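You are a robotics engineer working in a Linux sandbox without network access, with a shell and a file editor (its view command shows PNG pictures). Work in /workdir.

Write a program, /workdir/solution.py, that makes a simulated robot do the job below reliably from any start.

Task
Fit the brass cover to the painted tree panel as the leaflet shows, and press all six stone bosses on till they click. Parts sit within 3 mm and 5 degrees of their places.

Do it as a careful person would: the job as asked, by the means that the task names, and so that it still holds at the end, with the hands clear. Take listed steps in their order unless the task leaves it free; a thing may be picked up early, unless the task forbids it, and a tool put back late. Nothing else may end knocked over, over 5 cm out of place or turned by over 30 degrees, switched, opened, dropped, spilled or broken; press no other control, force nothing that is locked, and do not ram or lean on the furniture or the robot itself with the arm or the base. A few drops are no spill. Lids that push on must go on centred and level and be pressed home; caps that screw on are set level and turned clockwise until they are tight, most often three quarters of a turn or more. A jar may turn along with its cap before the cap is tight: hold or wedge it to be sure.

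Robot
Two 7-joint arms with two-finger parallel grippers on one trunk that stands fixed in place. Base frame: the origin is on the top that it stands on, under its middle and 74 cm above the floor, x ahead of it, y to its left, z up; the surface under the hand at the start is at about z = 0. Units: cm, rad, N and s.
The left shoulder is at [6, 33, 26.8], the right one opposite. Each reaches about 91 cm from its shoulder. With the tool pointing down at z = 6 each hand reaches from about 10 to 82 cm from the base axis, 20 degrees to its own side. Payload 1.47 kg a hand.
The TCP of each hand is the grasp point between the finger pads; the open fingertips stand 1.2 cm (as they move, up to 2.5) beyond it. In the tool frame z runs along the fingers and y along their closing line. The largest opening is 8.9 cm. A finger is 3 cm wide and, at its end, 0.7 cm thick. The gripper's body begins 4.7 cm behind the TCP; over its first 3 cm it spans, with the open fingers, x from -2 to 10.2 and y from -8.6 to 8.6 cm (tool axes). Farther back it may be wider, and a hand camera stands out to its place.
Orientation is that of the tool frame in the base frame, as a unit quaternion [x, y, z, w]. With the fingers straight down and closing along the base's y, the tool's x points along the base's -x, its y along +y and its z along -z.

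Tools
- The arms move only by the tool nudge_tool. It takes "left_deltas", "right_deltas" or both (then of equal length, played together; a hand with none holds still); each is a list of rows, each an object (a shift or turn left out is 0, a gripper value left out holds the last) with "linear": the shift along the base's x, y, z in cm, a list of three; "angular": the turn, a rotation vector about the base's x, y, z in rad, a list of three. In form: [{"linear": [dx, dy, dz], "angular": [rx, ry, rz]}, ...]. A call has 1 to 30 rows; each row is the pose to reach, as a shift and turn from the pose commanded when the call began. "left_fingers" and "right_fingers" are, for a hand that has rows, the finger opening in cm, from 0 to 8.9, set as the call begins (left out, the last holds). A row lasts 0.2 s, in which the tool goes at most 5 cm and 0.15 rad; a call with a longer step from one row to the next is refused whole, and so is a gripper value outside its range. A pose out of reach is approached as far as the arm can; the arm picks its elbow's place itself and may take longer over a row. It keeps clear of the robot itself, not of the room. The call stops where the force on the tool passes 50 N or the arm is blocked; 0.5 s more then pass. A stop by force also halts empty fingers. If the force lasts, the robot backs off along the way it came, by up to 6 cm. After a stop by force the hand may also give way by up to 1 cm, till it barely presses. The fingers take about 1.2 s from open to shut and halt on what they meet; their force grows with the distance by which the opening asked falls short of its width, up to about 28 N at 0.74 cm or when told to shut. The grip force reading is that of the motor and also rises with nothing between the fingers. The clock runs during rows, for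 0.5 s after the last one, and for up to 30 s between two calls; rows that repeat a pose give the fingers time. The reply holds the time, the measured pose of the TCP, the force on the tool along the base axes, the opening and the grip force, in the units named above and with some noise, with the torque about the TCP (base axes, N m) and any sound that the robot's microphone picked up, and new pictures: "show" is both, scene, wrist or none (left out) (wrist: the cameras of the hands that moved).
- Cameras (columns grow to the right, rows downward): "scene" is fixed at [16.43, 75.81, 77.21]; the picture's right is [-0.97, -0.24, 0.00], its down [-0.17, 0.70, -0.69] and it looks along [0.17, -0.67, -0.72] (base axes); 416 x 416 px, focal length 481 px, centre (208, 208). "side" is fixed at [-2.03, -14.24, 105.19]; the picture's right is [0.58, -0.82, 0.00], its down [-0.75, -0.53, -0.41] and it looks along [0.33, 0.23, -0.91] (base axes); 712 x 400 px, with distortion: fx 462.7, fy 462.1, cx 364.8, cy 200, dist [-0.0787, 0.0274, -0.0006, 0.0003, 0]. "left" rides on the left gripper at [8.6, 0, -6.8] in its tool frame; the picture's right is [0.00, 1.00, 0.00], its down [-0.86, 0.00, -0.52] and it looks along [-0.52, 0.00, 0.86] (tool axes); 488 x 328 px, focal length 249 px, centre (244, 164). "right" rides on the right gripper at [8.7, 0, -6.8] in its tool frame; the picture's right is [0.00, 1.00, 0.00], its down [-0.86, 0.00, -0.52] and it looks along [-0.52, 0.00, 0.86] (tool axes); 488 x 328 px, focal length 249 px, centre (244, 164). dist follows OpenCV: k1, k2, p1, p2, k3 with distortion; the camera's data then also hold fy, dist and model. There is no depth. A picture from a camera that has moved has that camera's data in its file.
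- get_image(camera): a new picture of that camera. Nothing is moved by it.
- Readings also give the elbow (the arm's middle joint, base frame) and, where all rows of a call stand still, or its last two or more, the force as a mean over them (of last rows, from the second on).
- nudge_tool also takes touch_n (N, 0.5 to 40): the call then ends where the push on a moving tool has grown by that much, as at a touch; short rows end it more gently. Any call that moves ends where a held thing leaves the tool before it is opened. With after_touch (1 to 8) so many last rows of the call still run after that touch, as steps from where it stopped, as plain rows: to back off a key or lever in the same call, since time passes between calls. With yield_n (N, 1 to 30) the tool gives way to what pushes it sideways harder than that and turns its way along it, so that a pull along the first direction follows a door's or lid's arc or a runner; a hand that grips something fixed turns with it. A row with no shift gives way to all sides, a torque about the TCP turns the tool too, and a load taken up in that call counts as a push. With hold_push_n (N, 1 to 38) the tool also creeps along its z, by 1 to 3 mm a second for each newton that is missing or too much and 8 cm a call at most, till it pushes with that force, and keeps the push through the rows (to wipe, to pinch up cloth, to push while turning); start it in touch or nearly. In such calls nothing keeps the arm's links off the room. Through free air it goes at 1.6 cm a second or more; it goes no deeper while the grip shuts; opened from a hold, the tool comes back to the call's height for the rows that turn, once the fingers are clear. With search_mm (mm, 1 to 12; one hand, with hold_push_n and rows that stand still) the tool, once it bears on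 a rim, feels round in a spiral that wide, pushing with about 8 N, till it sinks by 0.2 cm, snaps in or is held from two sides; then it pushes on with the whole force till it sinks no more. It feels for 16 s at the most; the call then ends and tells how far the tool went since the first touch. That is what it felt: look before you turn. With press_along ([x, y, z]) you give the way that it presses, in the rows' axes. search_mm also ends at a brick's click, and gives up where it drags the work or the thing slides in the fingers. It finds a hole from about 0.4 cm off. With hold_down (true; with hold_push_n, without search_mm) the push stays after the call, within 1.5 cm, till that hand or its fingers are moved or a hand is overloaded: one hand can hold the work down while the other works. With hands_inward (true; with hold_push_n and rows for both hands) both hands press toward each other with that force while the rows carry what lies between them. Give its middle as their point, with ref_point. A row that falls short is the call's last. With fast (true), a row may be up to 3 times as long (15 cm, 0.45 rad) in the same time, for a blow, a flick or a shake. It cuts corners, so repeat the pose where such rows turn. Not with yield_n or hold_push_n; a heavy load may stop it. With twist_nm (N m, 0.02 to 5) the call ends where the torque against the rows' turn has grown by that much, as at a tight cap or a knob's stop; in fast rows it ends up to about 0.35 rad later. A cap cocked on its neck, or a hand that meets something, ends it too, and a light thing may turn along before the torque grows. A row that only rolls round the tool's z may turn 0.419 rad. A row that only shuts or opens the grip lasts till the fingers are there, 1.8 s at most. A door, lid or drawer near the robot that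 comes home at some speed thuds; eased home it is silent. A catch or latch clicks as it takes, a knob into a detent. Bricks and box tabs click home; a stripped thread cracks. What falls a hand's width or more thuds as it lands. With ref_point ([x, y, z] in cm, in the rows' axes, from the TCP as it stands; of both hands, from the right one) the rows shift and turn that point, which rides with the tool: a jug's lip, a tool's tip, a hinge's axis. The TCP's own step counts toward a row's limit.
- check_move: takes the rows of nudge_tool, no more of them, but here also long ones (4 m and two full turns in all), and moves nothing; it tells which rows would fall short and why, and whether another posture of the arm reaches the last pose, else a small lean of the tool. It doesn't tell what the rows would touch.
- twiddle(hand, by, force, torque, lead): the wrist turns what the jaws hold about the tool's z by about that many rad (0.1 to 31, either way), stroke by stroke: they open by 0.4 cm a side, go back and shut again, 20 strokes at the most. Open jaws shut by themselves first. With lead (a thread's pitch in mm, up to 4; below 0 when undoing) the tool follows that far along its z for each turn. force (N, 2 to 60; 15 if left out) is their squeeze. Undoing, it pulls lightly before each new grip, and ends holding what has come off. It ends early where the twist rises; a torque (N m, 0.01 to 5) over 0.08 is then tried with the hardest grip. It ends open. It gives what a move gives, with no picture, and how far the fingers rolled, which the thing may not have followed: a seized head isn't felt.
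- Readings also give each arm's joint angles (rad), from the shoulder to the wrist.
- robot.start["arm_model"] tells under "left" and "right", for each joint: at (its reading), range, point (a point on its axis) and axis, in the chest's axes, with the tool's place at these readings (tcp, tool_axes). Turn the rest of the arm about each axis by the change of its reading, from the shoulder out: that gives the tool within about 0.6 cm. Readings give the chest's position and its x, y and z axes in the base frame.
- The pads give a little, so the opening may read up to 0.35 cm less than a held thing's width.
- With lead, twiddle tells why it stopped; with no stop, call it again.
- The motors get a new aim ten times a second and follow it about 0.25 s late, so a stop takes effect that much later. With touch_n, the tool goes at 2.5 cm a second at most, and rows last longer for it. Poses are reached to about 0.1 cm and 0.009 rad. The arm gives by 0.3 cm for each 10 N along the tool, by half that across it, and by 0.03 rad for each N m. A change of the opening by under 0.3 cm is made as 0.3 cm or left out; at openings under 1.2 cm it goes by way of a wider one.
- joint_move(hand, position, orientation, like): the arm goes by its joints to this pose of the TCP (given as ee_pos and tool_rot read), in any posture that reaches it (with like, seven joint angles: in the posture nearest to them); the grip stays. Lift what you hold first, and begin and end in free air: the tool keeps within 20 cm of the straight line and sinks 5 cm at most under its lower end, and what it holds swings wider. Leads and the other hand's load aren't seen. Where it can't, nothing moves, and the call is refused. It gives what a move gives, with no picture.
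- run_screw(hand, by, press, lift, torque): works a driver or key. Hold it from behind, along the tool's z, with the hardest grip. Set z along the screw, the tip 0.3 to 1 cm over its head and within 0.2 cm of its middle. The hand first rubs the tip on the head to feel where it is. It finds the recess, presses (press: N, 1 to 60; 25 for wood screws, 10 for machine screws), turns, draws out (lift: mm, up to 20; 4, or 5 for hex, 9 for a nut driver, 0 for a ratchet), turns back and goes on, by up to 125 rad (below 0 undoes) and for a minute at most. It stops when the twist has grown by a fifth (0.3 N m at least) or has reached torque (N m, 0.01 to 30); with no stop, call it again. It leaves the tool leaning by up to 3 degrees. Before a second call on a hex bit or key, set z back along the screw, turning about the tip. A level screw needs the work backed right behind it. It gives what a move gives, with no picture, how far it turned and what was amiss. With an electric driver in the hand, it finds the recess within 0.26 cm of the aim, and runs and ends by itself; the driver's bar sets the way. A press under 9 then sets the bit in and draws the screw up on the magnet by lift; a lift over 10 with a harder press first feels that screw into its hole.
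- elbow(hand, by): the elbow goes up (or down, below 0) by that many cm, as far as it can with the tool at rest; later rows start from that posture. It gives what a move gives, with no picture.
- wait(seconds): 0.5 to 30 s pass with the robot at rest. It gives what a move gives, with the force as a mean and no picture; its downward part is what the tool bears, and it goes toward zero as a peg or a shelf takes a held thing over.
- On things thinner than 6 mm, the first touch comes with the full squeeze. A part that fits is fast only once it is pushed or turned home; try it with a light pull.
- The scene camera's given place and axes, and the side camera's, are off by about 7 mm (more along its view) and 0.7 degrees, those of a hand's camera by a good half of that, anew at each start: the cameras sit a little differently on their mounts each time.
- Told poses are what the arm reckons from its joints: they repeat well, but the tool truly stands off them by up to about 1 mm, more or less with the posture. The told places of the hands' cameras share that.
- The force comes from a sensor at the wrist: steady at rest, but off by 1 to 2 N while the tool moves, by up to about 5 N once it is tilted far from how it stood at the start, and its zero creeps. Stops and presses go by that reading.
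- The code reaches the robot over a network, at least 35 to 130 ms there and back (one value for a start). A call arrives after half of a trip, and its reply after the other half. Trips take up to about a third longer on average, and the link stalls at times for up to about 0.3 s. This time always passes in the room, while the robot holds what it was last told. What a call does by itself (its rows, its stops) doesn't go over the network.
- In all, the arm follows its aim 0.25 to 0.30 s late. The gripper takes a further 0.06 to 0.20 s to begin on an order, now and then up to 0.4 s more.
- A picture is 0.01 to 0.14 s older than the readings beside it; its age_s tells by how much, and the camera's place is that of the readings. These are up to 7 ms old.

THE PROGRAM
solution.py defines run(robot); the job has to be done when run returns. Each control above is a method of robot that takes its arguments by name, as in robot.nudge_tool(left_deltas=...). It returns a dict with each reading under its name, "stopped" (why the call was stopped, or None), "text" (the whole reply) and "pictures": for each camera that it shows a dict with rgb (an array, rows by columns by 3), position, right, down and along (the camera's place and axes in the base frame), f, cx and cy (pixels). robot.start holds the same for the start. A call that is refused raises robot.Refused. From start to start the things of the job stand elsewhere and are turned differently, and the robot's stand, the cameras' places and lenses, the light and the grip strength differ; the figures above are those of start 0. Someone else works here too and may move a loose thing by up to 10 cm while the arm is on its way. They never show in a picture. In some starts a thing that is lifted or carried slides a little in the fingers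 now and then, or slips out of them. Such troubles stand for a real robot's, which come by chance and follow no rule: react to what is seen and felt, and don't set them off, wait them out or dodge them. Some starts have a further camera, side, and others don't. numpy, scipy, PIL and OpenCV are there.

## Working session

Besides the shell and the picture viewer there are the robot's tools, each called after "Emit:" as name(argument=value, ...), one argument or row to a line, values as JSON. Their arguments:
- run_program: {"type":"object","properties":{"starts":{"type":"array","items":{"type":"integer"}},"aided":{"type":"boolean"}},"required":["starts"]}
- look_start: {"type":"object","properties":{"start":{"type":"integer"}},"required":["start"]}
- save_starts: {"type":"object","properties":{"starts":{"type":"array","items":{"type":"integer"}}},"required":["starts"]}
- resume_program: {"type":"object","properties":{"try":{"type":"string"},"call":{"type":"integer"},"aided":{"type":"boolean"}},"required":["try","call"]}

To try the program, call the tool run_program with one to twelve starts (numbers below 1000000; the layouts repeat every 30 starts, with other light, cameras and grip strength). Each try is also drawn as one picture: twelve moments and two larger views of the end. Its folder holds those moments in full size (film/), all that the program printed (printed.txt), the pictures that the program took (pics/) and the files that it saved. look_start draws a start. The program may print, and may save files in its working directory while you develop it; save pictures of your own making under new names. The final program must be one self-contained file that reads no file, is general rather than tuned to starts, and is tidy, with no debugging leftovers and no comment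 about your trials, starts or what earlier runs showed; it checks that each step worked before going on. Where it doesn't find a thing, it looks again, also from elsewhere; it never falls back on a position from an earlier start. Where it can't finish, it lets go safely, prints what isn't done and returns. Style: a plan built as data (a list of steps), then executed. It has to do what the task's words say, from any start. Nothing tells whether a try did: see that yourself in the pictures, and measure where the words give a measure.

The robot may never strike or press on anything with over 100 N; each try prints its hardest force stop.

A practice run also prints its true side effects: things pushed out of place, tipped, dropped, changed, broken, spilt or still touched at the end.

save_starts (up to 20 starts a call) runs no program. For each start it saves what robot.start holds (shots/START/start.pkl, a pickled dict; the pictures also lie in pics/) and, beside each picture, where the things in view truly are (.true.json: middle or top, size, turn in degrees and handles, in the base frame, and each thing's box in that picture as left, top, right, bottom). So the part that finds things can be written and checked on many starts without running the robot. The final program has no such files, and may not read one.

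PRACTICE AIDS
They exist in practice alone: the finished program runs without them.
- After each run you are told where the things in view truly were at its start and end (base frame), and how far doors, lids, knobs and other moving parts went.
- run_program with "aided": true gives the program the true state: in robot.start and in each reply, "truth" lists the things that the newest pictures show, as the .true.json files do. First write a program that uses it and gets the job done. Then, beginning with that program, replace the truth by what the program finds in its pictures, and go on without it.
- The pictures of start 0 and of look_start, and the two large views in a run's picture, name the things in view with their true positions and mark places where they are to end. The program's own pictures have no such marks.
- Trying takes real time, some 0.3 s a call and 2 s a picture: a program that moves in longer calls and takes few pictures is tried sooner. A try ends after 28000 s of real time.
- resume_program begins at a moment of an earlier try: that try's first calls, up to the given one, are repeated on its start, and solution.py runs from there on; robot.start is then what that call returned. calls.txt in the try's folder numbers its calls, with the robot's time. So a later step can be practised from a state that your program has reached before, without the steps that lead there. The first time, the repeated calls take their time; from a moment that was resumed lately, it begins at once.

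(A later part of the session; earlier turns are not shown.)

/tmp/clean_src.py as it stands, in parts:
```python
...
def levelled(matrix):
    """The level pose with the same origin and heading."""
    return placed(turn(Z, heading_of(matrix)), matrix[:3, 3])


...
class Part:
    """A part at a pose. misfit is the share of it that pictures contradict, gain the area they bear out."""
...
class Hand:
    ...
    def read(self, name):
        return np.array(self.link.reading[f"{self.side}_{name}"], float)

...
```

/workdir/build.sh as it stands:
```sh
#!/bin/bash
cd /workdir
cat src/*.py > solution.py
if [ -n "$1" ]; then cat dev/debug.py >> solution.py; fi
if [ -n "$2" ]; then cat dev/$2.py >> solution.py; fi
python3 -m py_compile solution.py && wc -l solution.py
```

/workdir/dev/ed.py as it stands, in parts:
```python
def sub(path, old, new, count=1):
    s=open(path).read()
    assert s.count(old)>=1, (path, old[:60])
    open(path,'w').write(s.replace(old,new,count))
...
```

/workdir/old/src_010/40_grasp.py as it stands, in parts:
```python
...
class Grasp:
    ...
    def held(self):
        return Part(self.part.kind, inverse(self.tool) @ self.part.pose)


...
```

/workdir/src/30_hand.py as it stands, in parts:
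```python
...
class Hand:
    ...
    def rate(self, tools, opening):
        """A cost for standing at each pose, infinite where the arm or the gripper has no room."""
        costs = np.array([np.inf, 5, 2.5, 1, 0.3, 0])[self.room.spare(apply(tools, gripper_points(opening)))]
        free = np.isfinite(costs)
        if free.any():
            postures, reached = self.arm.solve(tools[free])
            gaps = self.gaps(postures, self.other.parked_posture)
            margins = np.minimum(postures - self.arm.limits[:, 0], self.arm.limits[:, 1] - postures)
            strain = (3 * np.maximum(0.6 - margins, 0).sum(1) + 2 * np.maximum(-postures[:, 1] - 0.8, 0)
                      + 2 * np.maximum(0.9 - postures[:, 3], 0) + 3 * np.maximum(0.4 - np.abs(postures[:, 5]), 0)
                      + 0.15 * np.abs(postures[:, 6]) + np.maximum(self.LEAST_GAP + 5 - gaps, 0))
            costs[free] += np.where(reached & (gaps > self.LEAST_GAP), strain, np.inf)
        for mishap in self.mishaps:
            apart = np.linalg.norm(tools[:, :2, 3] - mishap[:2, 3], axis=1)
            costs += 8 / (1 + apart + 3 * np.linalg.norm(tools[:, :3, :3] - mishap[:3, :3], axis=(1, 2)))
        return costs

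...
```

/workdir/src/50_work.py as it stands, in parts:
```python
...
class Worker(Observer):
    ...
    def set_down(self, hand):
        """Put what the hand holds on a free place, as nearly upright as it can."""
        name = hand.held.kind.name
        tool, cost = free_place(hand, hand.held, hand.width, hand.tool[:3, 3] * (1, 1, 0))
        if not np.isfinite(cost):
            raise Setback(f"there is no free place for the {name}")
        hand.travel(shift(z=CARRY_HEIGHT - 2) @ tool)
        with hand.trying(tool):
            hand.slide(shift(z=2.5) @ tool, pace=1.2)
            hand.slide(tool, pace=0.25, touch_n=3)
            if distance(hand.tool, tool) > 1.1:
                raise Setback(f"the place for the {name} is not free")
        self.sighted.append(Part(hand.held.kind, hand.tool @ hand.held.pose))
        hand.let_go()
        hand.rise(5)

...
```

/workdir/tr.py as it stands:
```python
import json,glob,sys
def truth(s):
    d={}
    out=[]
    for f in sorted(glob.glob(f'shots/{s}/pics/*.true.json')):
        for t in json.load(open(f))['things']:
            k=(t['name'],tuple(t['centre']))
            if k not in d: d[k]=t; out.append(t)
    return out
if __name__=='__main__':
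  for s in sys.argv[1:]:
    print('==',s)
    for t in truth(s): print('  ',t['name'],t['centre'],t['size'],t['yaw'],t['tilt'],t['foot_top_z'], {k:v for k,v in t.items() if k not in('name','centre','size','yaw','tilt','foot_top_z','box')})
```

```bash
cd /workdir && cat dev/ed.py && python3 - <<'E'
exec(open('dev/ed.py').read())
sub(W,"        self.sighted.append(Part(hand.held.kind, hand.tool @ hand.held.pose))\n","        self.sighted.insert(0, Part(hand.held.kind, levelled(hand.tool @ hand.held.pose)))\n")
sub(H,"3 * np.maximum(0.4 - np.abs(postures[:, 5]), 0)","3 * np.maximum(0.4 - postures[:, 5], 0)")
E
./build.sh dev && (OMP_NUM_THREADS=1 timeout 500 python3 dev/layouts.py 7 22 & OMP_NUM_THREADS=1 timeout 500 python3 dev/mc.py boss 1 20 hard; wait)
```

```text
def sub(path, old, new, count=1):
    s=open(path).read()
    assert s.count(old)>=1, (path, old[:60])
    open(path,'w').write(s.replace(old,new,count))
def between(path, a, b, new):
    s=open(path).read()
    i=s.index(a); j=len(s) if b is None else s.index(b,i)
    open(path,'w').write(s[:i]+new+s[j:])
G,V,R,H,P,W,N=['/workdir/src/'+n+'.py' for n in '00_geometry 10_vision 20_room 30_hand 40_grasp 50_work 60_plan'.split()]
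1819 solution.py
ok boss panel 30.9 -5 at 51.6 -34.0 yaw 162 tilt 0 dbase 45.6 dpost 61.8 dleaf 8.0 ['r0/0'] 1s
ok boss panel 35.9 -10 at 20.3 35.3 yaw 6 tilt 0 dbase 14.5 dpost 40.7 dleaf 40.1 ['l35/5', 'l0/0'] 3s
7 l:l0/3 l:l0/2 s:r0/4 s:r0/1 r:- r:- r:- r:- b:l50/14 g:- g:-
ok boss panel 30.9 -5 at 43.6 8.2 yaw 150 tilt 90 dbase 45.1 dpost 44.4 dleaf 3.6 ['r20/4', 'l0/0'] 3s
ok boss panel 35.9 -15 at 49.1 -39.8 yaw 109 tilt 135 dbase 43.6 dpost 63.2 dleaf 4.9 ['r35/4', 'l20/4', 'l0/0'] 6s
ok boss panel 30.9 -15 at 11.7 20.0 yaw 130 tilt 180 dbase 14.2 dpost 23.1 dleaf 38.2 ['l20/4', 'l0/2', 'l0/1'] 6s
22 l:r6/11 l:l0/1 s:r0/1 s:r0/1 r:- r:l20/3 r:- r:- b:r35/8 g:- g:-
ok boss panel 35.9 5 at 57.2 -23.5 yaw -6 tilt 135 dbase 52.1 dpost 61.8 dleaf 7.5 ['r14/2', 'r20/2', 'r0/0'] 6s
ok boss panel 30.9 -10 at 43.3 -32.9 yaw 119 tilt 0 dbase 37.3 dpost 54.4 dleaf 4.4 ['r0/0'] 1s
ok boss panel 30.9 -5 at 12.8 10.0 yaw -43 tilt 0 dbase 24.0 dpost 16.2 dleaf 34.5 ['l0/5'] 1s
ok boss panel 30.9 -15 at 17.2 -31.5 yaw -67 tilt 135 dbase 11.4 dpost 35.9 dleaf 30.0 ['r61/9', 'l20/2', 'l0/0'] 6s
ok boss panel 30.9 5 at 52.6 32.7 yaw 105 tilt 90 dbase 46.6 dpost 61.9 dleaf 6.7 ['l20/2', 'l0/1'] 4s
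ok boss panel 35.9 -5 at 49.0 -20.4 yaw 97 tilt 135 dbase 44.8 dpost 53.1 dleaf 3.2 ['r23/4', 'r20/4', 'r0/1'] 5s
ok boss panel 35.9 5 at 18.6 29.0 yaw -112 tilt 180 dbase 13.2 dpost 34.5 dleaf 33.8 ['r60/6', 'l50/5', 'l0/1'] 5s
ok boss panel 30.9 0 at 17.2 46.9 yaw 93 tilt 180 dbase 17.9 dpost 50.0 dleaf 39.7 ['l20/3', 'l20/3', 'l0/1'] 6s
NOGRASP boss panel 35.9 -5 at 52.5 18.9 yaw 37 tilt 90 dbase 48.6 dpost 55.8 dleaf 2.9 [] 1s
ok boss panel 30.9 -10 at 43.9 -29.4 yaw -153 tilt 180 dbase 38.1 dpost 52.8 dleaf 3.3 ['r20/2', 'r50/5', 'r0/1'] 6s
ok boss panel 35.9 -10 at 48.5 -4.4 yaw 40 tilt 90 dbase 51.2 dpost 48.7 dleaf 3.8 ['l0/8', 'r20/4', 'l0/0'] 4s
ok boss panel 35.9 0 at 25.6 -29.9 yaw -163 tilt 0 dbase 19.8 dpost 39.4 dleaf 28.1 ['r10/2', 'r0/0'] 3s
ok boss panel 30.9 5 at 44.5 23.4 yaw 124 tilt 0 dbase 39.7 dpost 50.3 dleaf 2.7 ['l0/1'] 1s
ok boss panel 35.9 5 at 18.3 -4.6 yaw -146 tilt 0 dbase 31.0 dpost 18.9 dleaf 33.9 ['r0/1'] 1s
ok boss panel 30.9 -10 at 52.2 15.8 yaw -58 tilt 0 dbase 49.3 dpost 54.5 dleaf 4.8 ['l20/2', 'l0/0'] 3s
```

```bash
cd /workdir && sed -n 288,335p src/10_vision.py; cat dev/sum.sh dev/show.sh; ls runs 2>/dev/null | tail -5; ls
```

```text
        frame = guess if axes is None else placed(axes, guess[:3, 3])
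        lever = max(kind.half_length, 1.0)
        free = [k for k in range(6) if spread[k] > 0]
        prior = np.r_[1 / np.array(spread, float)[free] ** 2, 1 / 0.06 ** 2]
        values = np.zeros(6)
        for blur in blurs:
            patches = self.patches(kind, moved(values), blur)
            steps = np.diag(blur * np.array([1, 1, 1, 1 / min(lever, 2.5), 1 / lever, 1 / lever]))[free]
            for _ in range(6):
                normal, pull = np.diag(prior), -prior * np.r_[values[free], 0]
                for patch in patches:
                    drawn = patch.draw(moved(values))
                    slopes = [(patch.draw(moved(values + step)) - patch.draw(moved(values - step))) / (2 * step.sum())
                              for step in steps]
                    swell = np.hypot(*np.gradient(drawn, axis=(1, 2))) * patch.scale / patch.step
                    columns = np.reshape(slopes + [swell], (len(free) + 1, -1))
                    normal += columns @ columns.T
                    pull += columns @ (patch.seen - drawn).ravel()
                change = np.linalg.solve(normal, pull)[:-1]
                size = np.abs(change / steps.sum(1)).max()
                values[free] += change / max(1, size / 2.5)
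                if size < 0.1:
                    break
        return self.judge(kind, moved(values), patches)

    def slid(self, kind, guess, blurs=(0.25, 0.08)):
        """The part that fits the views best when it is only slid and turned on the level."""
        return self.fit(kind, guess, (1, 1, 0, 0, 0, 0.3 * (kind.form != "boss")), blurs, levelled(guess))

    def pearls_show(self, arch_pose):
        """Whether the arch's upper face is the one with the pearls."""
        def yellowness(view, angles):
            lift = np.sign(arch_pose[2, 2]) * (PLATE / 2 + 0.08)
            dots = np.column_stack([3.6 * np.cos(angles), 3.6 * np.sin(angles), 0 * angles + lift])
            return np.median(view.sample(view.yellow, view.project(apply(arch_pose, dots))))

        between = (PEARL_ANGLES[1:] + PEARL_ANGLES[:-1]) / 2
        return max(yellowness(view, between) - yellowness(view, PEARL_ANGLES) for view in self.views) > 0.1

    def tipped_boss(self, kind, rough):
        """The boss near a rough pose, leaning whichever way fits best."""
        middle = self.fit(kind, rough, (1, 1, 1, 0, 0, 0), (0.4, 0.2)).pose @ shift(z=0.15)
        leans = [turn(Z, yaw) @ turn(Y, tilt) for tilt, count in ((0, 1), (40, 8), (90, 12), (135, 10), (180, 1))
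                 for yaw in np.arange(count) * 360 / count]
        patches = self.patches(kind, middle, 0.15)
        guesses = sorted((middle @ lean @ shift(z=-0.15) for lean in leans),
                         key=lambda guess: -self.judge(kind, guess, patches).gain)
        return max((self.fit(kind, guess, (1, 1, 1, 0.5, 0.5, 0), (0.25, 0.08)) for guess in guesses[:4]), key=gain_of)
#!/bin/bash
# dev/sum.sh RUN : setbacks per start
for d in /workdir/runs/$(printf %03d $1)_start*; do echo "== $(basename $d): $(grep -E '^(Not done|The cover|Traceback)' $d/printed.txt | cut -c1-70) | $(grep '^real' $d/printed.txt)"; grep -E "^(lay|set|press|find|calib|check)" $d/printed.txt | cut -c1-150 | uniq -c; done
#!/bin/bash
# show.sh RUN START "step words" N : log without plain joint moves and survey lines
grep -A 900 "STEP $3" /workdir/runs/$(printf %03d $1)_start$2/printed.txt | grep -v "joint [lr]  -> .* w8.[89]\| SUR#\|^set the\|^lay the" | cut -c1-${5:-190} | head -${4:-40}
016_start16
016_start22
016_start28
016_start29
016_start7
__pycache__
build.sh
dev
old
pics
runs
shots
solution.py
src
start0
tr.py
v.png
v2.png
```

Emit:
run_program(
  starts=[0,12,29,14,22,16,3,4],
  aided=true,
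)

```text
start 0: the program ran to its end; ended at 974 s after 664 calls; force stops 0; side effects: none; picture: runs/017_start0/film.png
truly, at the start (base frame, cm): long brass strip middle [35.6, 11.6, 1.8], turned -180.0 degrees; long brass strip middle [35.2, 23.6, 1.8], turned 163.0 degrees; short brass strip middle [42.9, -16.9, 1.8], turned -156.0 degrees; short brass strip middle [35.3, -30.5, 1.8], turned -23.0 degrees; brass arch middle [21.2, -19.4, 1.6], turned 167.0 degrees; red stone boss middle [42.4, 43.4, 1.0], turned -23.0 degrees; red stone boss middle [19.6, 16.2, 1.4], turned -136.0 degrees; red stone boss middle [19.7, 32.8, 1.4], turned 155.0 degrees; red stone boss middle [46.3, 33.9, 2.2], turned 117.0 degrees; green stone boss middle [18.2, 24.6, 0.9], turned 76.0 degrees; green stone boss middle [26.1, 41.3, 1.0], turned 174.0 degrees; painted tree panel middle [35.9, 0.0, 3.5], turned -90.0 degrees; brass cover work board middle [35.9, 0.0, 1.0], turned -90.0 degrees; brass cover leaflet middle [61.9, 0.0, 13.3], turned -90.0 degrees
truly, at the end (base frame, cm): long brass strip middle [35.8, -6.9, 4.2], turned 0.0 degrees; long brass strip middle [35.8, 6.9, 4.2], turned 0.0 degrees; short brass strip middle [44.8, 0.0, 4.2], turned -90.0 degrees; short brass strip middle [26.9, 0.0, 4.2], turned 90.0 degrees; brass arch middle [39.2, 0.0, 4.2], turned -90.0 degrees; red stone boss middle [44.7, -6.9, 5.8], turned 92.0 degrees; red stone boss middle [26.9, -6.9, 5.8], turned -52.0 degrees; red stone boss middle [26.9, 6.9, 5.8], turned -4.0 degrees; red stone boss middle [44.7, 6.9, 5.8], turned 86.0 degrees; green stone boss middle [37.6, -3.6, 5.8], turned -151.0 degrees; green stone boss middle [37.6, 3.6, 5.8],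 turned 35.0 degrees

start 12: the program ran to its end; ended at 774 s after 527 calls; force stops 0; side effects: none; picture: runs/017_start12/film.png
truly, at the start (base frame, cm): long brass strip middle [25.3, 35.7, 1.7], turned 93.0 degrees; long brass strip middle [32.9, 18.5, 1.8], turned 0.0 degrees; short brass strip middle [42.4, -33.9, 1.8], turned 88.0 degrees; short brass strip middle [33.5, -38.1, 1.8], turned 98.0 degrees; brass arch middle [21.1, -28.3, 1.8], turned -80.0 degrees; red stone boss middle [31.9, 33.9, 2.2], turned 70.0 degrees; red stone boss middle [43.8, 3.6, 2.2], turned 8.0 degrees; red stone boss middle [37.7, 30.8, 2.2], turned -28.0 degrees; red stone boss middle [11.2, 20.2, 1.2], turned 84.0 degrees; green stone boss middle [43.6, 24.5, 2.2], turned -11.0 degrees; green stone boss middle [18.8, 25.5, 2.2], turned 12.0 degrees; brass cover leaflet middle [56.9, -5.0, 13.3], turned -90.0 degrees; painted tree panel middle [30.9, -5.0, 3.5], turned -90.0 degrees; brass cover work board middle [30.9, -5.0, 1.0], turned -90.0 degrees
truly, at the end (base frame, cm): long brass strip middle [30.8, 1.9, 4.2], turned -180.0 degrees; long brass strip middle [30.8, -11.9, 4.2], turned -180.0 degrees; short brass strip middle [39.8, -5.0, 4.2], turned 90.0 degrees; short brass strip middle [21.9, -5.1, 4.2], turned -90.0 degrees; brass arch middle [34.2, -5.0, 4.2], turned -89.0 degrees; red stone boss middle [39.7, -11.9, 5.8], turned 12.0 degrees; red stone boss middle [39.7, 1.9, 5.8], turned 127.0 degrees; red stone boss middle [21.9, 1.9, 5.8], turned -89.0 degrees; red stone boss middle [21.9, -11.9, 5.8], turned -151.0 degrees; green stone boss middle [32.6, -8.6, 5.8], turned -54.0 degrees; green stone boss middle [32.6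, -1.4, 5.8], turned 14.0 degrees

start 29: the program ran to its end; ended at 3282 s after 2132 calls; force stops 0; side effects: none; picture: runs/017_start29/film.png
truly, at the start (base frame, cm): long brass strip middle [13.4, -1.2, 0.6], turned -88.0 degrees; long brass strip middle [22.9, 20.4, 1.8], turned 137.0 degrees; short brass strip middle [41.9, -29.5, 1.8], turned -90.0 degrees; short brass strip middle [34.5, -38.8, 1.8], turned 102.0 degrees; brass arch middle [33.8, -24.2, 1.8], turned 173.0 degrees; red stone boss middle [16.8, 30.8, 2.2], turned -180.0 degrees; red stone boss middle [44.3, 33.9, 2.2], turned 135.0 degrees; red stone boss middle [50.7, 27.3, 1.1], turned -81.0 degrees; red stone boss middle [24.3, 36.4, 1.4], turned -155.0 degrees; green stone boss middle [43.2, 7.2, 2.2], turned -69.0 degrees; green stone boss middle [40.2, 26.3, 2.2], turned -88.0 degrees; brass cover leaflet middle [56.9, -5.0, 13.3], turned -90.0 degrees; painted tree panel middle [30.9, -5.0, 3.5], turned -90.0 degrees; brass cover work board middle [30.9, -5.0, 1.0], turned -90.0 degrees
truly, at the end (base frame, cm): long brass strip middle [30.8, 1.8, 4.2], turned 1.0 degrees; long brass strip middle [30.9, -12.0, 4.2], turned 1.0 degrees; short brass strip middle [39.7, -4.9, 4.2], turned -90.0 degrees; short brass strip middle [21.9, -5.1, 4.2], turned -89.0 degrees; brass arch middle [33.7, -24.3, 1.8], turned 173.0 degrees; red stone boss middle [16.7, 30.8, 2.2], turned -179.0 degrees; red stone boss middle [39.6, 2.0, 5.8], turned 92.0 degrees; red stone boss middle [39.8, -11.8, 5.8], turned -58.0 degrees; red stone boss middle [21.8, 1.8, 5.8], turned -118.0 degrees; green stone boss middle [43.1, 7.2, 2.2], turned -69.0 degrees; green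 stone boss middle [40.1, 26.3, 2.2], turned -87.0 degrees

start 14: the program ran to its end; ended at 807 s after 545 calls; force stops 0; side effects: none; picture: runs/017_start14/film.png
truly, at the start (base frame, cm): long brass strip middle [37.9, 7.0, 1.8], turned 0.0 degrees; long brass strip middle [22.9, 18.1, 1.8], turned -6.0 degrees; short brass strip middle [46.9, -34.5, 1.8], turned -90.0 degrees; short brass strip middle [34.2, -39.3, 1.8], turned -171.0 degrees; brass arch middle [31.8, -27.7, 1.8], turned -18.0 degrees; red stone boss middle [50.1, 19.6, 2.2], turned -16.0 degrees; red stone boss middle [17.0, 29.5, 1.0], turned 31.0 degrees; red stone boss middle [37.0, 24.1, 2.2], turned 12.0 degrees; red stone boss middle [22.0, -8.8, 2.2], turned -88.0 degrees; green stone boss middle [25.6, 26.1, 2.2], turned 111.0 degrees; green stone boss middle [45.1, 31.8, 0.9], turned -151.0 degrees; painted tree panel middle [35.9, -10.0, 3.5], turned -90.0 degrees; brass cover leaflet middle [61.9, -10.0, 13.3], turned -90.0 degrees; brass cover work board middle [35.9, -10.0, 1.0], turned -90.0 degrees
truly, at the end (base frame, cm): long brass strip middle [35.9, -16.9, 4.2], turned 180.0 degrees; long brass strip middle [35.9, -3.1, 4.2], turned -180.0 degrees; short brass strip middle [44.8, -10.0, 4.2], turned 90.0 degrees; short brass strip middle [27.0, -10.0, 4.2], turned 90.0 degrees; brass arch middle [39.3, -9.9, 4.2], turned -90.0 degrees; red stone boss middle [44.8, -3.1, 5.8], turned -46.0 degrees; red stone boss middle [27.0, -16.9, 5.8], turned 94.0 degrees; red stone boss middle [44.8, -16.9, 5.8], turned -18.0 degrees; red stone boss middle [27.0, -3.1, 5.8], turned -148.0 degrees; green stone boss middle [37.7, -6.4, 5.8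], turned 97.0 degrees; green stone boss middle [37.7, -13.6, 5.8], turned -129.0 degrees

start 22: the program ran to its end; ended at 912 s after 599 calls; force stops 0; side effects: none; picture: runs/017_start22/film.png
truly, at the start (base frame, cm): long brass strip middle [44.2, -0.1, 1.8], turned -93.0 degrees; long brass strip middle [32.9, 23.5, 1.8], turned 0.0 degrees; short brass strip middle [42.1, -20.4, 1.8], turned -86.0 degrees; short brass strip middle [31.1, -17.8, 1.8], turned -79.0 degrees; brass arch middle [16.5, -25.2, 1.8], turned -88.0 degrees; red stone boss middle [36.2, 36.5, 2.2], turned -177.0 degrees; red stone boss middle [18.9, 23.8, 2.2], turned 50.0 degrees; red stone boss middle [28.6, 35.0, 2.2], turned -123.0 degrees; red stone boss middle [18.4, 29.6, 2.2], turned 23.0 degrees; green stone boss middle [31.0, 13.2, 2.2], turned 128.0 degrees; green stone boss middle [47.0, 25.3, 1.0], turned -127.0 degrees; brass cover leaflet middle [56.9, 0.0, 13.3], turned -90.0 degrees; painted tree panel middle [30.9, 0.0, 3.5], turned -90.0 degrees; brass cover work board middle [30.9, 0.0, 1.0], turned -90.0 degrees
truly, at the end (base frame, cm): long brass strip middle [30.9, 7.1, 4.2], turned 0.0 degrees; long brass strip middle [30.9, -6.7, 4.2], turned -180.0 degrees; short brass strip middle [39.8, 0.2, 4.2], turned -90.0 degrees; short brass strip middle [21.9, 0.3, 4.2], turned -90.0 degrees; brass arch middle [34.3, 0.3, 4.2], turned -90.0 degrees; red stone boss middle [22.0, 7.2, 5.8], turned 121.0 degrees; red stone boss middle [39.8, 7.1, 5.8], turned 65.0 degrees; red stone boss middle [39.8, -6.7, 5.8], turned 133.0 degrees; red stone boss middle [22.0, -6.6, 5.8], turned -154.0 degrees; green stone boss middle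 [32.7, -3.4, 5.8], turned 128.0 degrees; green stone boss middle [32.7, 3.8, 5.8], turned -8.0 degrees

start 16: the program ran to its end; ended at 959 s after 640 calls; force stops 0; side effects: none; picture: runs/017_start16/film.png
truly, at the start (base frame, cm): long brass strip middle [21.5, 12.7, 1.8], turned -16.0 degrees; long brass strip middle [17.3, 24.2, 1.8], turned -169.0 degrees; short brass strip middle [41.9, -29.5, 1.8], turned -90.0 degrees; short brass strip middle [33.2, -34.6, 1.8], turned 75.0 degrees; brass arch middle [21.1, -27.2, 1.8], turned -135.0 degrees; red stone boss middle [42.2, 30.5, 2.2], turned -90.0 degrees; red stone boss middle [44.8, 40.0, 1.1], turned 158.0 degrees; red stone boss middle [18.1, 32.5, 2.2], turned -23.0 degrees; red stone boss middle [12.3, -2.2, 1.0], turned 47.0 degrees; green stone boss middle [41.2, 16.6, 2.2], turned 21.0 degrees; green stone boss middle [23.6, 33.5, 2.2], turned 35.0 degrees; brass cover leaflet middle [56.9, -5.0, 13.3], turned -90.0 degrees; painted tree panel middle [30.9, -5.0, 3.5], turned -90.0 degrees; brass cover work board middle [30.9, -5.0, 1.0], turned -90.0 degrees
truly, at the end (base frame, cm): long brass strip middle [30.8, -12.0, 4.2], turned 180.0 degrees; long brass strip middle [30.8, 1.8, 4.2], turned 0.0 degrees; short brass strip middle [39.8, -5.1, 4.2], turned -90.0 degrees; short brass strip middle [21.9, -5.0, 4.2], turned 90.0 degrees; brass arch middle [34.3, -5.1, 4.2], turned -90.0 degrees; red stone boss middle [39.7, 1.8, 5.8], turned -132.0 degrees; red stone boss middle [21.9, 1.8, 5.8], turned 4.0 degrees; red stone boss middle [21.9, -12.0, 5.8], turned -27.0 degrees; red stone boss middle [39.7, -12.0, 5.8], turned -72.0 degrees; green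 stone boss middle [32.6, -8.7, 5.8], turned -68.0 degrees; green stone boss middle [32.6, -1.5, 5.8], turned -25.0 degrees

start 3: the program ran to its end; ended at 721 s after 468 calls; force stops 0; side effects: none; picture: runs/017_start3/film.png
truly, at the start (base frame, cm): long brass strip middle [37.9, 7.0, 1.8], turned 0.0 degrees; long brass strip middle [37.9, 13.5, 1.8], turned 0.0 degrees; short brass strip middle [52.0, -36.5, 1.6], turned 160.0 degrees; short brass strip middle [34.8, -32.7, 1.8], turned 112.0 degrees; brass arch middle [23.9, -25.9, 1.8], turned 164.0 degrees; red stone boss middle [25.0, 23.4, 2.2], turned -99.0 degrees; red stone boss middle [42.5, 18.8, 2.2], turned 7.0 degrees; red stone boss middle [39.2, 27.3, 2.2], turned 33.0 degrees; red stone boss middle [45.0, 23.4, 2.2], turned 64.0 degrees; green stone boss middle [31.4, 1.3, 2.2], turned -138.0 degrees; green stone boss middle [49.6, 27.2, 2.2], turned 11.0 degrees; painted tree panel middle [35.9, -10.0, 3.5], turned -90.0 degrees; brass cover work board middle [35.9, -10.0, 1.0], turned -90.0 degrees; brass cover leaflet middle [61.9, -10.0, 13.3], turned -90.0 degrees
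truly, at the end (base frame, cm): long brass strip middle [35.9, -17.0, 4.2], turned 180.0 degrees; long brass strip middle [35.9, -3.1, 4.2], turned -180.0 degrees; short brass strip middle [27.0, -10.0, 4.2], turned 90.0 degrees; short brass strip middle [44.9, -10.0, 4.2], turned -90.0 degrees; brass arch middle [39.3, -10.0, 4.2], turned -90.0 degrees; red stone boss middle [27.0, -3.1, 5.8], turned -129.0 degrees; red stone boss middle [44.8, -3.1, 5.8], turned -67.0 degrees; red stone boss middle [44.8, -16.9, 5.8], turned 3.0 degrees; red stone boss middle [27.0, -16.9, 5.8], turned 18.0 degrees; green stone boss middle [37.7, -6.4, 5.8], turned -92.0 degrees; green stone boss middle [37.7, -13.6, 5.8], turned -33.0 degrees

start 4: the program ran to its end; ended at 828 s after 555 calls; force stops 0; side effects: none; picture: runs/017_start4/film.png
truly, at the start (base frame, cm): long brass strip middle [37.9, 17.0, 1.8], turned 0.0 degrees; long brass strip middle [48.0, 24.1, 1.8], turned 2.0 degrees; short brass strip middle [45.5, -20.4, 1.8], turned -93.0 degrees; short brass strip middle [39.2, -23.0, 1.8], turned 89.0 degrees; brass arch middle [26.1, -26.5, 1.8], turned 104.0 degrees; red stone boss middle [37.0, 39.9, 2.2], turned 51.0 degrees; red stone boss middle [23.0, 16.6, 2.2], turned -47.0 degrees; red stone boss middle [45.5, 43.2, 1.0], turned 24.0 degrees; red stone boss middle [29.8, 21.2, 2.2], turned -15.0 degrees; green stone boss middle [22.9, 31.5, 2.2], turned -4.0 degrees; green stone boss middle [29.1, 37.3, 2.2], turned -151.0 degrees; painted tree panel middle [35.9, 0.0, 3.5], turned -90.0 degrees; brass cover work board middle [35.9, 0.0, 1.0], turned -90.0 degrees; brass cover leaflet middle [61.9, 0.0, 13.3],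 turned -90.0 degrees
truly, at the end (base frame, cm): long brass strip middle [35.6, -6.8, 4.2], turned -180.0 degrees; long brass strip middle [35.6, 7.0, 4.2], turned 0.0 degrees; short brass strip middle [44.5, 0.2, 4.2], turned 90.0 degrees; short brass strip middle [26.7, 0.1, 4.2], turned -90.0 degrees; brass arch middle [39.1, 0.2, 4.2], turned -89.0 degrees; red stone boss middle [44.5, -6.7, 5.8], turned -8.0 degrees; red stone boss middle [26.7, 7.0, 5.8], turned -46.0 degrees; red stone boss middle [26.7, -6.8, 5.8], turned -96.0 degrees; red stone boss middle [44.5, 7.1, 5.8], turned -14.0 degrees; green stone boss middle [37.4, -3.4, 5.8], turned -64.0 degrees; green stone boss middle [37.4, 3.8, 5.8], turned 163.0 degrees
```

```bash
cd /workdir && dev/sum.sh 17
```

```text
== 017_start0: The cover is fitted. | real 1058 s, cpu 71 s
      1 lay the arch: the brass arch slipped out of the fingers
== 017_start12: The cover is fitted. | real 876 s, cpu 56 s
      1 lay the arch: the fingers did not close on the brass arch
== 017_start14: The cover is fitted. | real 906 s, cpu 55 s
== 017_start16: The cover is fitted. | real 1083 s, cpu 76 s
      1 set the top right red stone boss: the fingers did not close on the red stone boss
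== 017_start22: The cover is fitted. | real 1085 s, cpu 74 s
      1 set the top right red stone boss: the red stone boss slipped out of the fingers
== 017_start29: Not done: set the bottom right red stone boss; press the bottom right  | real 2970 s, cpu 403 s
      1 lay the left long strip: the fingers did not close on the long brass strip
      8 set the bottom right red stone boss: no red stone boss lies where it can be grasped
== 017_start3: The cover is fitted. | real 870 s, cpu 48 s
== 017_start4: The cover is fitted. | real 1021 s, cpu 63 s
      1 lay the top short strip: the fingers did not close on the short brass strip
```

```bash
cd /workdir && dev/show.sh 17 29 "set the bottom right" 70 200
```

```text
STEP set the bottom right red stone boss t745
   .455 t747 joint l  -> [43.99, 25.16, 27.74] F[0.2, -0.3, 0.0] w0.00 
   .456 t750 joint l  -> [34.47, 56.71, 41.99] F[-0.1, -0.3, -0.1] w0.00 
 REC#74 red stone boss v134 [16.1  30.65  1.85] yaw 135.4 tilt 0.0 misfit 0.074 gain 1.42 TRUE [0.6  0.15 0.06] red sto yaw -179.0 tilt 0
   .467 t770 nudge l {'left_fingers': 8.9} -> [34.33, 56.81, 41.98] F[0.0, -0.5, 0.2] w8.89 
 REC#75 green stone boss v137 [43.09  7.34  1.85] yaw 0.0 tilt 0.0 misfit 0.060 gain 1.54 TRUE [ 0.01 -0.14  0.06] green s yaw -69.0 tilt 0
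 REC#76 green stone boss v140 [40.   26.4   1.85] yaw 0.0 tilt 0.0 misfit 0.074 gain 1.56 TRUE [ 0.1  -0.1   0.06] green s yaw -87.0 tilt 0
 REC#81 red stone boss v160 [16.1  30.65  1.85] yaw 133.7 tilt 0.0 misfit 0.077 gain 1.40 TRUE [0.6  0.15 0.06] red sto yaw -179.0 tilt 0
 REC#82 green stone boss v163 [43.1   7.35  1.85] yaw 0.0 tilt 0.0 misfit 0.072 gain 1.52 TRUE [-0.   -0.15  0.06] green s yaw -69.0 tilt 0
 REC#83 green stone boss v166 [40.04 26.39  1.85] yaw 0.0 tilt 0.0 misfit 0.078 gain 1.54 TRUE [ 0.06 -0.09  0.06] green s yaw -87.0 tilt 0
 REC#88 red stone boss v187 [16.09 30.66  1.85] yaw 133.3 tilt 0.0 misfit 0.071 gain 1.43 TRUE [0.61 0.14 0.06] red sto yaw -179.0 tilt 0
 REC#89 green stone boss v190 [43.11  7.32  1.85] yaw 0.0 tilt 0.0 misfit 0.052 gain 1.58 TRUE [-0.01 -0.12  0.06] green s yaw -69.0 tilt 0
 REC#90 green stone boss v193 [40.01 26.43  1.85] yaw 0.0 tilt 0.0 misfit 0.066 gain 1.58 TRUE [ 0.09 -0.13  0.06] green s yaw -87.0 tilt 0
 REC#95 green stone boss v214 [43.14  7.35  1.85] yaw 0.0 tilt 0.0 misfit 0.048 gain 1.58 TRUE [-0.04 -0.15  0.06] green s yaw -69.0 tilt 0
 REC#96 green stone boss v217 [40.   26.39  1.85] yaw 0.0 tilt 0.0 misfit 0.066 gain 1.58 TRUE [ 0.1  -0.09  0.06] green s yaw -87.0 tilt 0
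 REC#97 red stone boss v220 [16.12 30.65  1.85] yaw 5.1 tilt 0.0 misfit 0.079 gain 1.42 TRUE [0.58 0.15 0.06] red sto yaw -179.0 tilt 0
SETBACK no red stone boss lies where it can be grasped
   .685 t1087 nudge r {'right_fingers': 8.9} -> [29.87, 23.45, 9.31] F[0.0, -0.9, -1.0] w8.89 
   .686 t1088 nudge r  -> [29.85, 23.44, 11.5] F[-0.1, -0.8, -0.9] w8.89 
 REC#103 red stone boss v241 [16.11 30.67  1.85] yaw 134.7 tilt 0.0 misfit 0.077 gain 1.42 TRUE [0.59 0.13 0.06] red sto yaw -179.0 tilt 0
 REC#104 red stone boss v244 [16.1  30.64  1.85] yaw 92.0 tilt 0.0 misfit 0.079 gain 1.39 TRUE [0.6  0.16 0.06] red sto yaw -179.0 tilt 0
 REC#105 green stone boss v247 [43.13  7.33  1.85] yaw 0.0 tilt 0.0 misfit 0.049 gain 1.58 TRUE [-0.03 -0.13  0.06] green s yaw -69.0 tilt 0
 REC#106 green stone boss v250 [40.01 26.4   1.85] yaw 90.4 tilt 0.0 misfit 0.071 gain 1.56 TRUE [ 0.09 -0.1   0.06] green s yaw -87.0 tilt 0
 REC#111 red stone boss v271 [16.1  30.66  1.85] yaw 0.0 tilt 0.0 misfit 0.071 gain 1.43 TRUE [0.6  0.14 0.06] red sto yaw -179.0 tilt 0
 REC#112 green stone boss v274 [40.04 26.32  1.85] yaw 0.0 tilt 0.0 misfit 0.088 gain 1.52 TRUE [ 0.06 -0.02  0.06] green s yaw -87.0 tilt 0
 REC#113 green stone boss v277 [43.14  7.35  1.85] yaw 0.0 tilt 0.0 misfit 0.055 gain 1.56 TRUE [-0.04 -0.15  0.06] green s yaw -69.0 tilt 0
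 REC#118 red stone boss v298 [16.1  30.66  1.85] yaw 93.3 tilt 0.0 misfit 0.074 gain 1.42 TRUE [0.6  0.14 0.06] red sto yaw -179.0 tilt 0
 REC#119 green stone boss v301 [43.09  7.35  1.85] yaw 0.0 tilt 0.0 misfit 0.049 gain 1.56 TRUE [ 0.01 -0.15  0.06] green s yaw -69.0 tilt 0
 REC#120 green stone boss v304 [39.99 26.38  1.85] yaw 90.2 tilt 0.0 misfit 0.071 gain 1.56 TRUE [ 0.11 -0.08  0.06] green s yaw -87.0 tilt 0
SETBACK no red stone boss lies where it can be grasped
 REC#125 red stone boss v324 [16.1  30.66  1.85] yaw 91.1 tilt 0.0 misfit 0.074 gain 1.41 TRUE [0.6  0.14 0.06] red sto yaw -179.0 tilt 0
 REC#126 green stone boss v327 [43.12  7.33  1.85] yaw 0.0 tilt 0.0 misfit 0.062 gain 1.54 TRUE [-0.02 -0.13  0.06] green s yaw -69.0 tilt 0
 REC#127 green stone boss v330 [40.02 26.41  1.85] yaw 47.7 tilt 0.0 misfit 0.076 gain 1.55 TRUE [ 0.08 -0.11  0.06] green s yaw -87.0 tilt 0
 REC#132 red stone boss v351 [16.12 30.64  1.85] yaw 0.0 tilt 0.0 misfit 0.072 gain 1.43 TRUE [0.58 0.16 0.06] red sto yaw -179.0 tilt 0
 REC#133 green stone boss v354 [40.03 26.34  1.85] yaw 0.0 tilt 0.0 misfit 0.087 gain 1.53 TRUE [ 0.07 -0.04  0.06] green s yaw -87.0 tilt 0
 REC#134 green stone boss v357 [43.1   7.35  1.85] yaw 0.0 tilt 0.0 misfit 0.061 gain 1.55 TRUE [-0.   -0.15  0.06] green s yaw -69.0 tilt 0
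 REC#139 green stone boss v378 [43.1   7.35  1.85] yaw 0.0 tilt 0.0 misfit 0.058 gain 1.55 TRUE [ 0.   -0.15  0.06] green s yaw -69.0 tilt 0
 REC#140 red stone boss v381 [16.09 30.65  1.85] yaw -0.8 tilt 0.0 misfit 0.073 gain 1.42 TRUE [0.61 0.15 0.06] red sto yaw -179.0 tilt 0
 REC#141 green stone boss v384 [40.01 26.35  1.85] yaw 90.0 tilt 0.0 misfit 0.086 gain 1.53 TRUE [ 0.09 -0.05  0.06] green s yaw -87.0 tilt 0
SETBACK no red stone boss lies where it can be grasped
 REC#146 red stone boss v404 [16.13 30.65  1.85] yaw 134.6 tilt 0.0 misfit 0.077 gain 1.40 TRUE [0.57 0.15 0.06] red sto yaw -179.0 tilt 0
 REC#147 green stone boss v407 [43.11  7.34  1.85] yaw 0.0 tilt 0.0 misfit 0.058 gain 1.54 TRUE [-0.01 -0.14  0.06] green s yaw -69.0 tilt 0
 REC#148 green stone boss v410 [40.02 26.39  1.85] yaw 0.0 tilt 0.0 misfit 0.086 gain 1.56 TRUE [ 0.08 -0.09  0.06] green s yaw -87.0 tilt 0
 REC#153 red stone boss v431 [16.09 30.67  1.85] yaw 132.9 tilt 0.0 misfit 0.071 gain 1.43 TRUE [0.61 0.13 0.06] red sto yaw -179.0 tilt 0
 REC#154 green stone boss v434 [40.03 26.36  1.85] yaw 0.0 tilt 0.0 misfit 0.077 gain 1.55 TRUE [ 0.07 -0.06  0.06] green s yaw -87.0 tilt 0
 REC#155 green stone boss v437 [43.09  7.34  1.85] yaw 0.0 tilt 0.0 misfit 0.071 gain 1.51 TRUE [ 0.01 -0.14  0.06] green s yaw -69.0 tilt 0
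 REC#160 red stone boss v458 [16.11 30.65  1.85] yaw 135.5 tilt 0.0 misfit 0.078 gain 1.40 TRUE [0.59 0.15 0.06] red sto yaw -179.0 tilt 0
 REC#161 green stone boss v461 [43.12  7.35  1.85] yaw 0.0 tilt 0.0 misfit 0.052 gain 1.56 TRUE [-0.02 -0.15  0.06] green s yaw -69.0 tilt 0
 REC#162 green stone boss v464 [40.03 26.43  1.85] yaw 47.6 tilt 0.0 misfit 0.067 gain 1.57 TRUE [ 0.07 -0.13  0.06] green s yaw -87.0 tilt 0
SETBACK no red stone boss lies where it can be grasped
 REC#167 red stone boss v484 [16.11 30.66  1.85] yaw 91.1 tilt 0.0 misfit 0.076 gain 1.40 TRUE [0.59 0.14 0.06] red sto yaw -179.0 tilt 0
 REC#168 green stone boss v487 [43.13  7.34  1.85] yaw 0.0 tilt 0.0 misfit 0.057 gain 1.55 TRUE [-0.03 -0.14  0.06] green s yaw -69.0 tilt 0
 REC#169 green stone boss v490 [40.01 26.41  1.85] yaw 0.0 tilt 0.0 misfit 0.086 gain 1.54 TRUE [ 0.09 -0.11  0.06] green s yaw -87.0 tilt 0
 REC#174 red stone boss v511 [16.11 30.66  1.85] yaw 133.1 tilt 0.0 misfit 0.078 gain 1.41 TRUE [0.59 0.14 0.06] red sto yaw -179.0 tilt 0
 REC#175 green stone boss v514 [43.08  7.35  1.85] yaw 0.0 tilt 0.0 misfit 0.074 gain 1.50 TRUE [ 0.02 -0.15  0.06] green s yaw -69.0 tilt 0
 REC#176 green stone boss v517 [40.01 26.39  1.85] yaw 0.0 tilt 0.0 misfit 0.073 gain 1.57 TRUE [ 0.09 -0.09  0.06] green s yaw -87.0 tilt 0
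 REC#181 red stone boss v538 [16.11 30.67  1.85] yaw 0.0 tilt 0.0 misfit 0.073 gain 1.42 TRUE [0.59 0.13 0.06] red sto yaw -179.0 tilt 0
 REC#182 green stone boss v541 [43.12  7.34  1.85] yaw 0.0 tilt 0.0 misfit 0.054 gain 1.55 TRUE [-0.02 -0.14  0.06] green s yaw -69.0 tilt 0
 REC#183 green stone boss v544 [40.02 26.43  1.85] yaw 0.0 tilt 0.0 misfit 0.061 gain 1.59 TRUE [ 0.08 -0.13  0.06] green s yaw -87.0 tilt 0
SETBACK no red stone boss lies where it can be grasped
 REC#188 red stone boss v564 [16.12 30.66  1.85] yaw 133.6 tilt 0.0 misfit 0.077 gain 1.41 TRUE [0.58 0.14 0.06] red sto yaw -179.0 tilt 0
 REC#189 green stone boss v567 [40.02 26.35  1.85] yaw 0.0 tilt 0.0 misfit 0.076 gain 1.54 TRUE [ 0.08 -0.05  0.06] green s yaw -87.0 tilt 0
 REC#190 green stone boss v570 [43.11  7.34  1.85] yaw 0.0 tilt 0.0 misfit 0.058 gain 1.55 TRUE [-0.01 -0.14  0.06] green s yaw -69.0 tilt 0
 REC#195 red stone boss v591 [16.09 30.66  1.85] yaw 0.0 tilt 0.0 misfit 0.071 gain 1.43 TRUE [0.61 0.14 0.06] red sto yaw -179.0 tilt 0
 REC#196 green stone boss v594 [40.03 26.35  1.85] yaw 0.0 tilt 0.0 misfit 0.081 gain 1.54 TRUE [ 0.07 -0.05  0.06] green s yaw -87.0 tilt 0
 REC#197 green stone boss v597 [43.15  7.33  1.85] yaw 0.0 tilt 0.0 misfit 0.053 gain 1.58 TRUE [-0.05 -0.13  0.06] green s yaw -69.0 tilt 0
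 REC#202 red stone boss v618 [16.12 30.67  1.85] yaw 135.3 tilt 0.0 misfit 0.074 gain 1.41 TRUE [0.58 0.13 0.06] red sto yaw -179.0 tilt 0
```

```bash
cd /workdir && grep -n -A 14 "STEP set the bottom right" runs/017_start29/printed.txt | cut -c1-170 | head -16; cat dev/off.py dev/fitsheet.py; grep -n "REC#74\|CAL" runs/017_start29/printed.txt
```

```text
471:STEP set the bottom right red stone boss t745
472-   .455 t747 joint l  -> [43.99, 25.16, 27.74] F[0.2, -0.3, 0.0] w0.00 
473-   .456 t750 joint l  -> [34.47, 56.71, 41.99] F[-0.1, -0.3, -0.1] w0.00 
474-   .457 t752 joint r  -> [47.29, -8.99, 29.63] F[0.5, -0.6, 0.0] w8.89 
475-   .458 t755 joint r  -> [22.42, 22.02, 14.93] F[0.0, -0.7, -1.1] w8.89 
476-   .460 t758 joint r  -> [27.13, 30.13, 14.9] F[0.0, -0.9, -0.8] w8.89 
477-   .462 t759 joint r  -> [29.46, 23.23, 9.28] F[0.1, -0.5, -1.1] w8.89 
478- REC#74 red stone boss v134 [16.1  30.65  1.85] yaw 135.4 tilt 0.0 misfit 0.074 gain 1.42 TRUE [0.6  0.15 0.06] red sto yaw -179.0 tilt 0
479-   .464 t763 joint r  -> [26.0, 30.24, 21.2] F[-0.1, -0.7, -1.2] w8.89 
480-   .465 t765 joint r  -> [51.67, -7.8, 33.65] F[0.4, -0.3, -0.2] w8.89 
481-   .466 t768 joint r  -> [37.77, -46.29, 41.92] F[0.0, -0.4, 0.3] w8.89 
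482-   .467 t770 nudge l {'left_fingers': 8.9} -> [34.33, 56.81, 41.98] F[0.0, -0.5, 0.2] w8.89 
483-   .468 t773 joint l  -> [48.44, 30.39, 29.28] F[0.1, 0.0, 0.0] w8.89 
484-   .469 t775 joint l  -> [33.88, -0.06, 16.58] F[0.2, -0.3, -0.5] w8.89 
485-   .470 t777 joint l  -> [43.71, -0.09, 12.56] F[0.1, -0.1, -0.1] w8.89 
"""offline helpers: exec(open('dev/off.py').read())"""
import glob, pickle, sys, json, time
src=''.join(open(f).read() for f in sorted(glob.glob('/workdir/src/*.py')))
open('/tmp/clean_src.py','w').write(src)
exec(compile(src,'/tmp/clean_src.py','exec'))
np.set_printoptions(suppress=True, linewidth=200, precision=2)
KINDS_BY={k.name:k for k in (LONG_STRIP,SHORT_STRIP,ARCH,RED_BOSS,GREEN_BOSS)}
def load(run):
    r,_,st=str(run).partition('.'); d=glob.glob(f'/workdir/runs/{int(r):03d}_start{st or "*"}')[0]
    L=pickle.load(open(d+'/log.pkl','rb'))
    if 'tint' not in L['views'][0]:
        L['tints']={s:tint_of([mkview(L,i,(0,0)) for i in r],L['panel']) for s,r in (('left',range(3,8)),('right',range(8,13)))}
    return L
def mkview(L,i,tint=None):
    e=L['views'][i]
    pic=dict(e['pic']); pic['rgb']=cv2.imdecode(e['jpg'],1)
    v=View(pic,e['tool'],e['opening'],e['offset'],e['mount'],tint if tint is not None else e.get('tint',L.get('tints',{}).get(e['side'],(0,0))),[apply(L['panel'],a) for a in PAINTED_AREAS]); v.raw=pic['rgb']; v.index=i; v.side=e['side']
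    return v
def desc(T): return '%s yaw %.1f tilt %.1f' % (np.round(T[:3, 3], 2), np.degrees(np.arctan2(T[1, 0], T[0, 0])), tilt_of(T))
def crop(v,parts,size=300,img=None,margin=1.0,outline=True):
    pts=np.vstack([v.project(apply(p.pose,p.kind.vertices)) for p in parts])
    sc=v.lens[0,0]/distance(v.camera,parts[0].pose)
    c=(pts.min(0)+pts.max(0))/2; h=(pts.max(0)-pts.min(0)).max()/2+margin*sc
    k=size/(2*h)
    M=np.array([[k,0,size/2-k*c[0]],[0,k,size/2-k*c[1]]])
    im=v.raw if img is None else np.dstack([np.clip(img*255,0,255)]*3).astype(np.uint8) if img.ndim==2 else img
    out=cv2.warpAffine(im,M,(size,size),flags=cv2.INTER_CUBIC)
    if outline:
      for p,col in zip(parts,[(0,255,255),(255,0,255),(255,255,255)]*3):
        m=np.zeros((size,size),np.uint8)
        for s in p.solids(): fill(m,v.project(s)@M[:,:2].T+M[:,2])
        cs,_=cv2.findContours(m,cv2.RETR_LIST,cv2.CHAIN_APPROX_NONE); cv2.drawContours(out,cs,-1,col,1)
        if p.kind.stone is not None:
            m=np.zeros((size,size),np.uint8); fill(m,v.project(apply(p.pose,p.kind.stone))@M[:,:2].T+M[:,2])
            cs,_=cv2.findContours(m,cv2.RETR_LIST,cv2.CHAIN_APPROX_NONE); cv2.drawContours(out,cs,-1,col,1)
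    return out
def sheet(tiles,cols,name='/workdir/v.png'):
    h,w=tiles[0].shape[:2]
    tiles=list(tiles)+[np.zeros((h,w,3),np.uint8)]*(-len(tiles)%cols)
    im=np.vstack([np.hstack(tiles[i:i+cols]) for i in range(0,len(tiles),cols)])
    cv2.imwrite(name,im[...,::-1])
def label(im,t):
    im=np.ascontiguousarray(im); cv2.putText(im,t,(3,12),cv2.FONT_HERSHEY_SIMPLEX,0.4,(255,255,255),1); return im
exec(open('/workdir/dev/off.py').read())
# usage: fitsheet.py run k1 k2 ...   (SIZE env)
import os
L=load(sys.argv[1]); size=int(os.environ.get('SIZE',200))
room=Room(L['panel'],L['leaflet'])
tiles=[]
for k in map(int,sys.argv[2:]):
    f=L['fits'][k]; p=Part(KINDS_BY[f['kind']],f['pose'])
    vs=[mkview(L,i) for i in f['views']]
    ign=[np.unpackbits(m).reshape(v.shape)>0 for m,v in zip(f['ignored'],vs)] if 'ignored' in f else room.evidence(vs,f['guess'][:3,3]).ignored
    n=0
    for v,m in zip(vs,ign):
        if not v.inside(v.project(p.pose[None,:3,3]))[0] and len(vs)>3: continue
        n+=1
        if n>int(os.environ.get('MAXV',3)): break
        im=np.dstack([v.part*255,v.part*255*(1-v.bore),np.maximum(v.part*255*(1-np.maximum(*v.stone.values())),0)]).astype(np.uint8); im[m]=im[m]//2+np.array([0,0,100],np.uint8)
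        tiles+=[label(crop(v,[p],size,outline=False),'%d v%d'%(k,v.index)),crop(v,[p],size,im)]
sheet(tiles,int(os.environ.get('COLS',1200//size)))
13:CAL mount [ 0.3  -0.23 -0.53] [-0.24  0.16 -0.07] panel [30.96 -4.91  0.  ] yaw 0.6 tilt 0.0 misfit 0.221
23:CAL mount [0.2  0.25 0.6 ] [-0.52 -0.35  0.4 ] panel [30.92 -4.98  0.  ] yaw -0.3 tilt 0.0 misfit 0.211
478: REC#74 red stone boss v134 [16.1  30.65  1.85] yaw 135.4 tilt 0.0 misfit 0.074 gain 1.42 TRUE [0.6  0.15 0.06] red sto yaw -179.0 tilt 0
```

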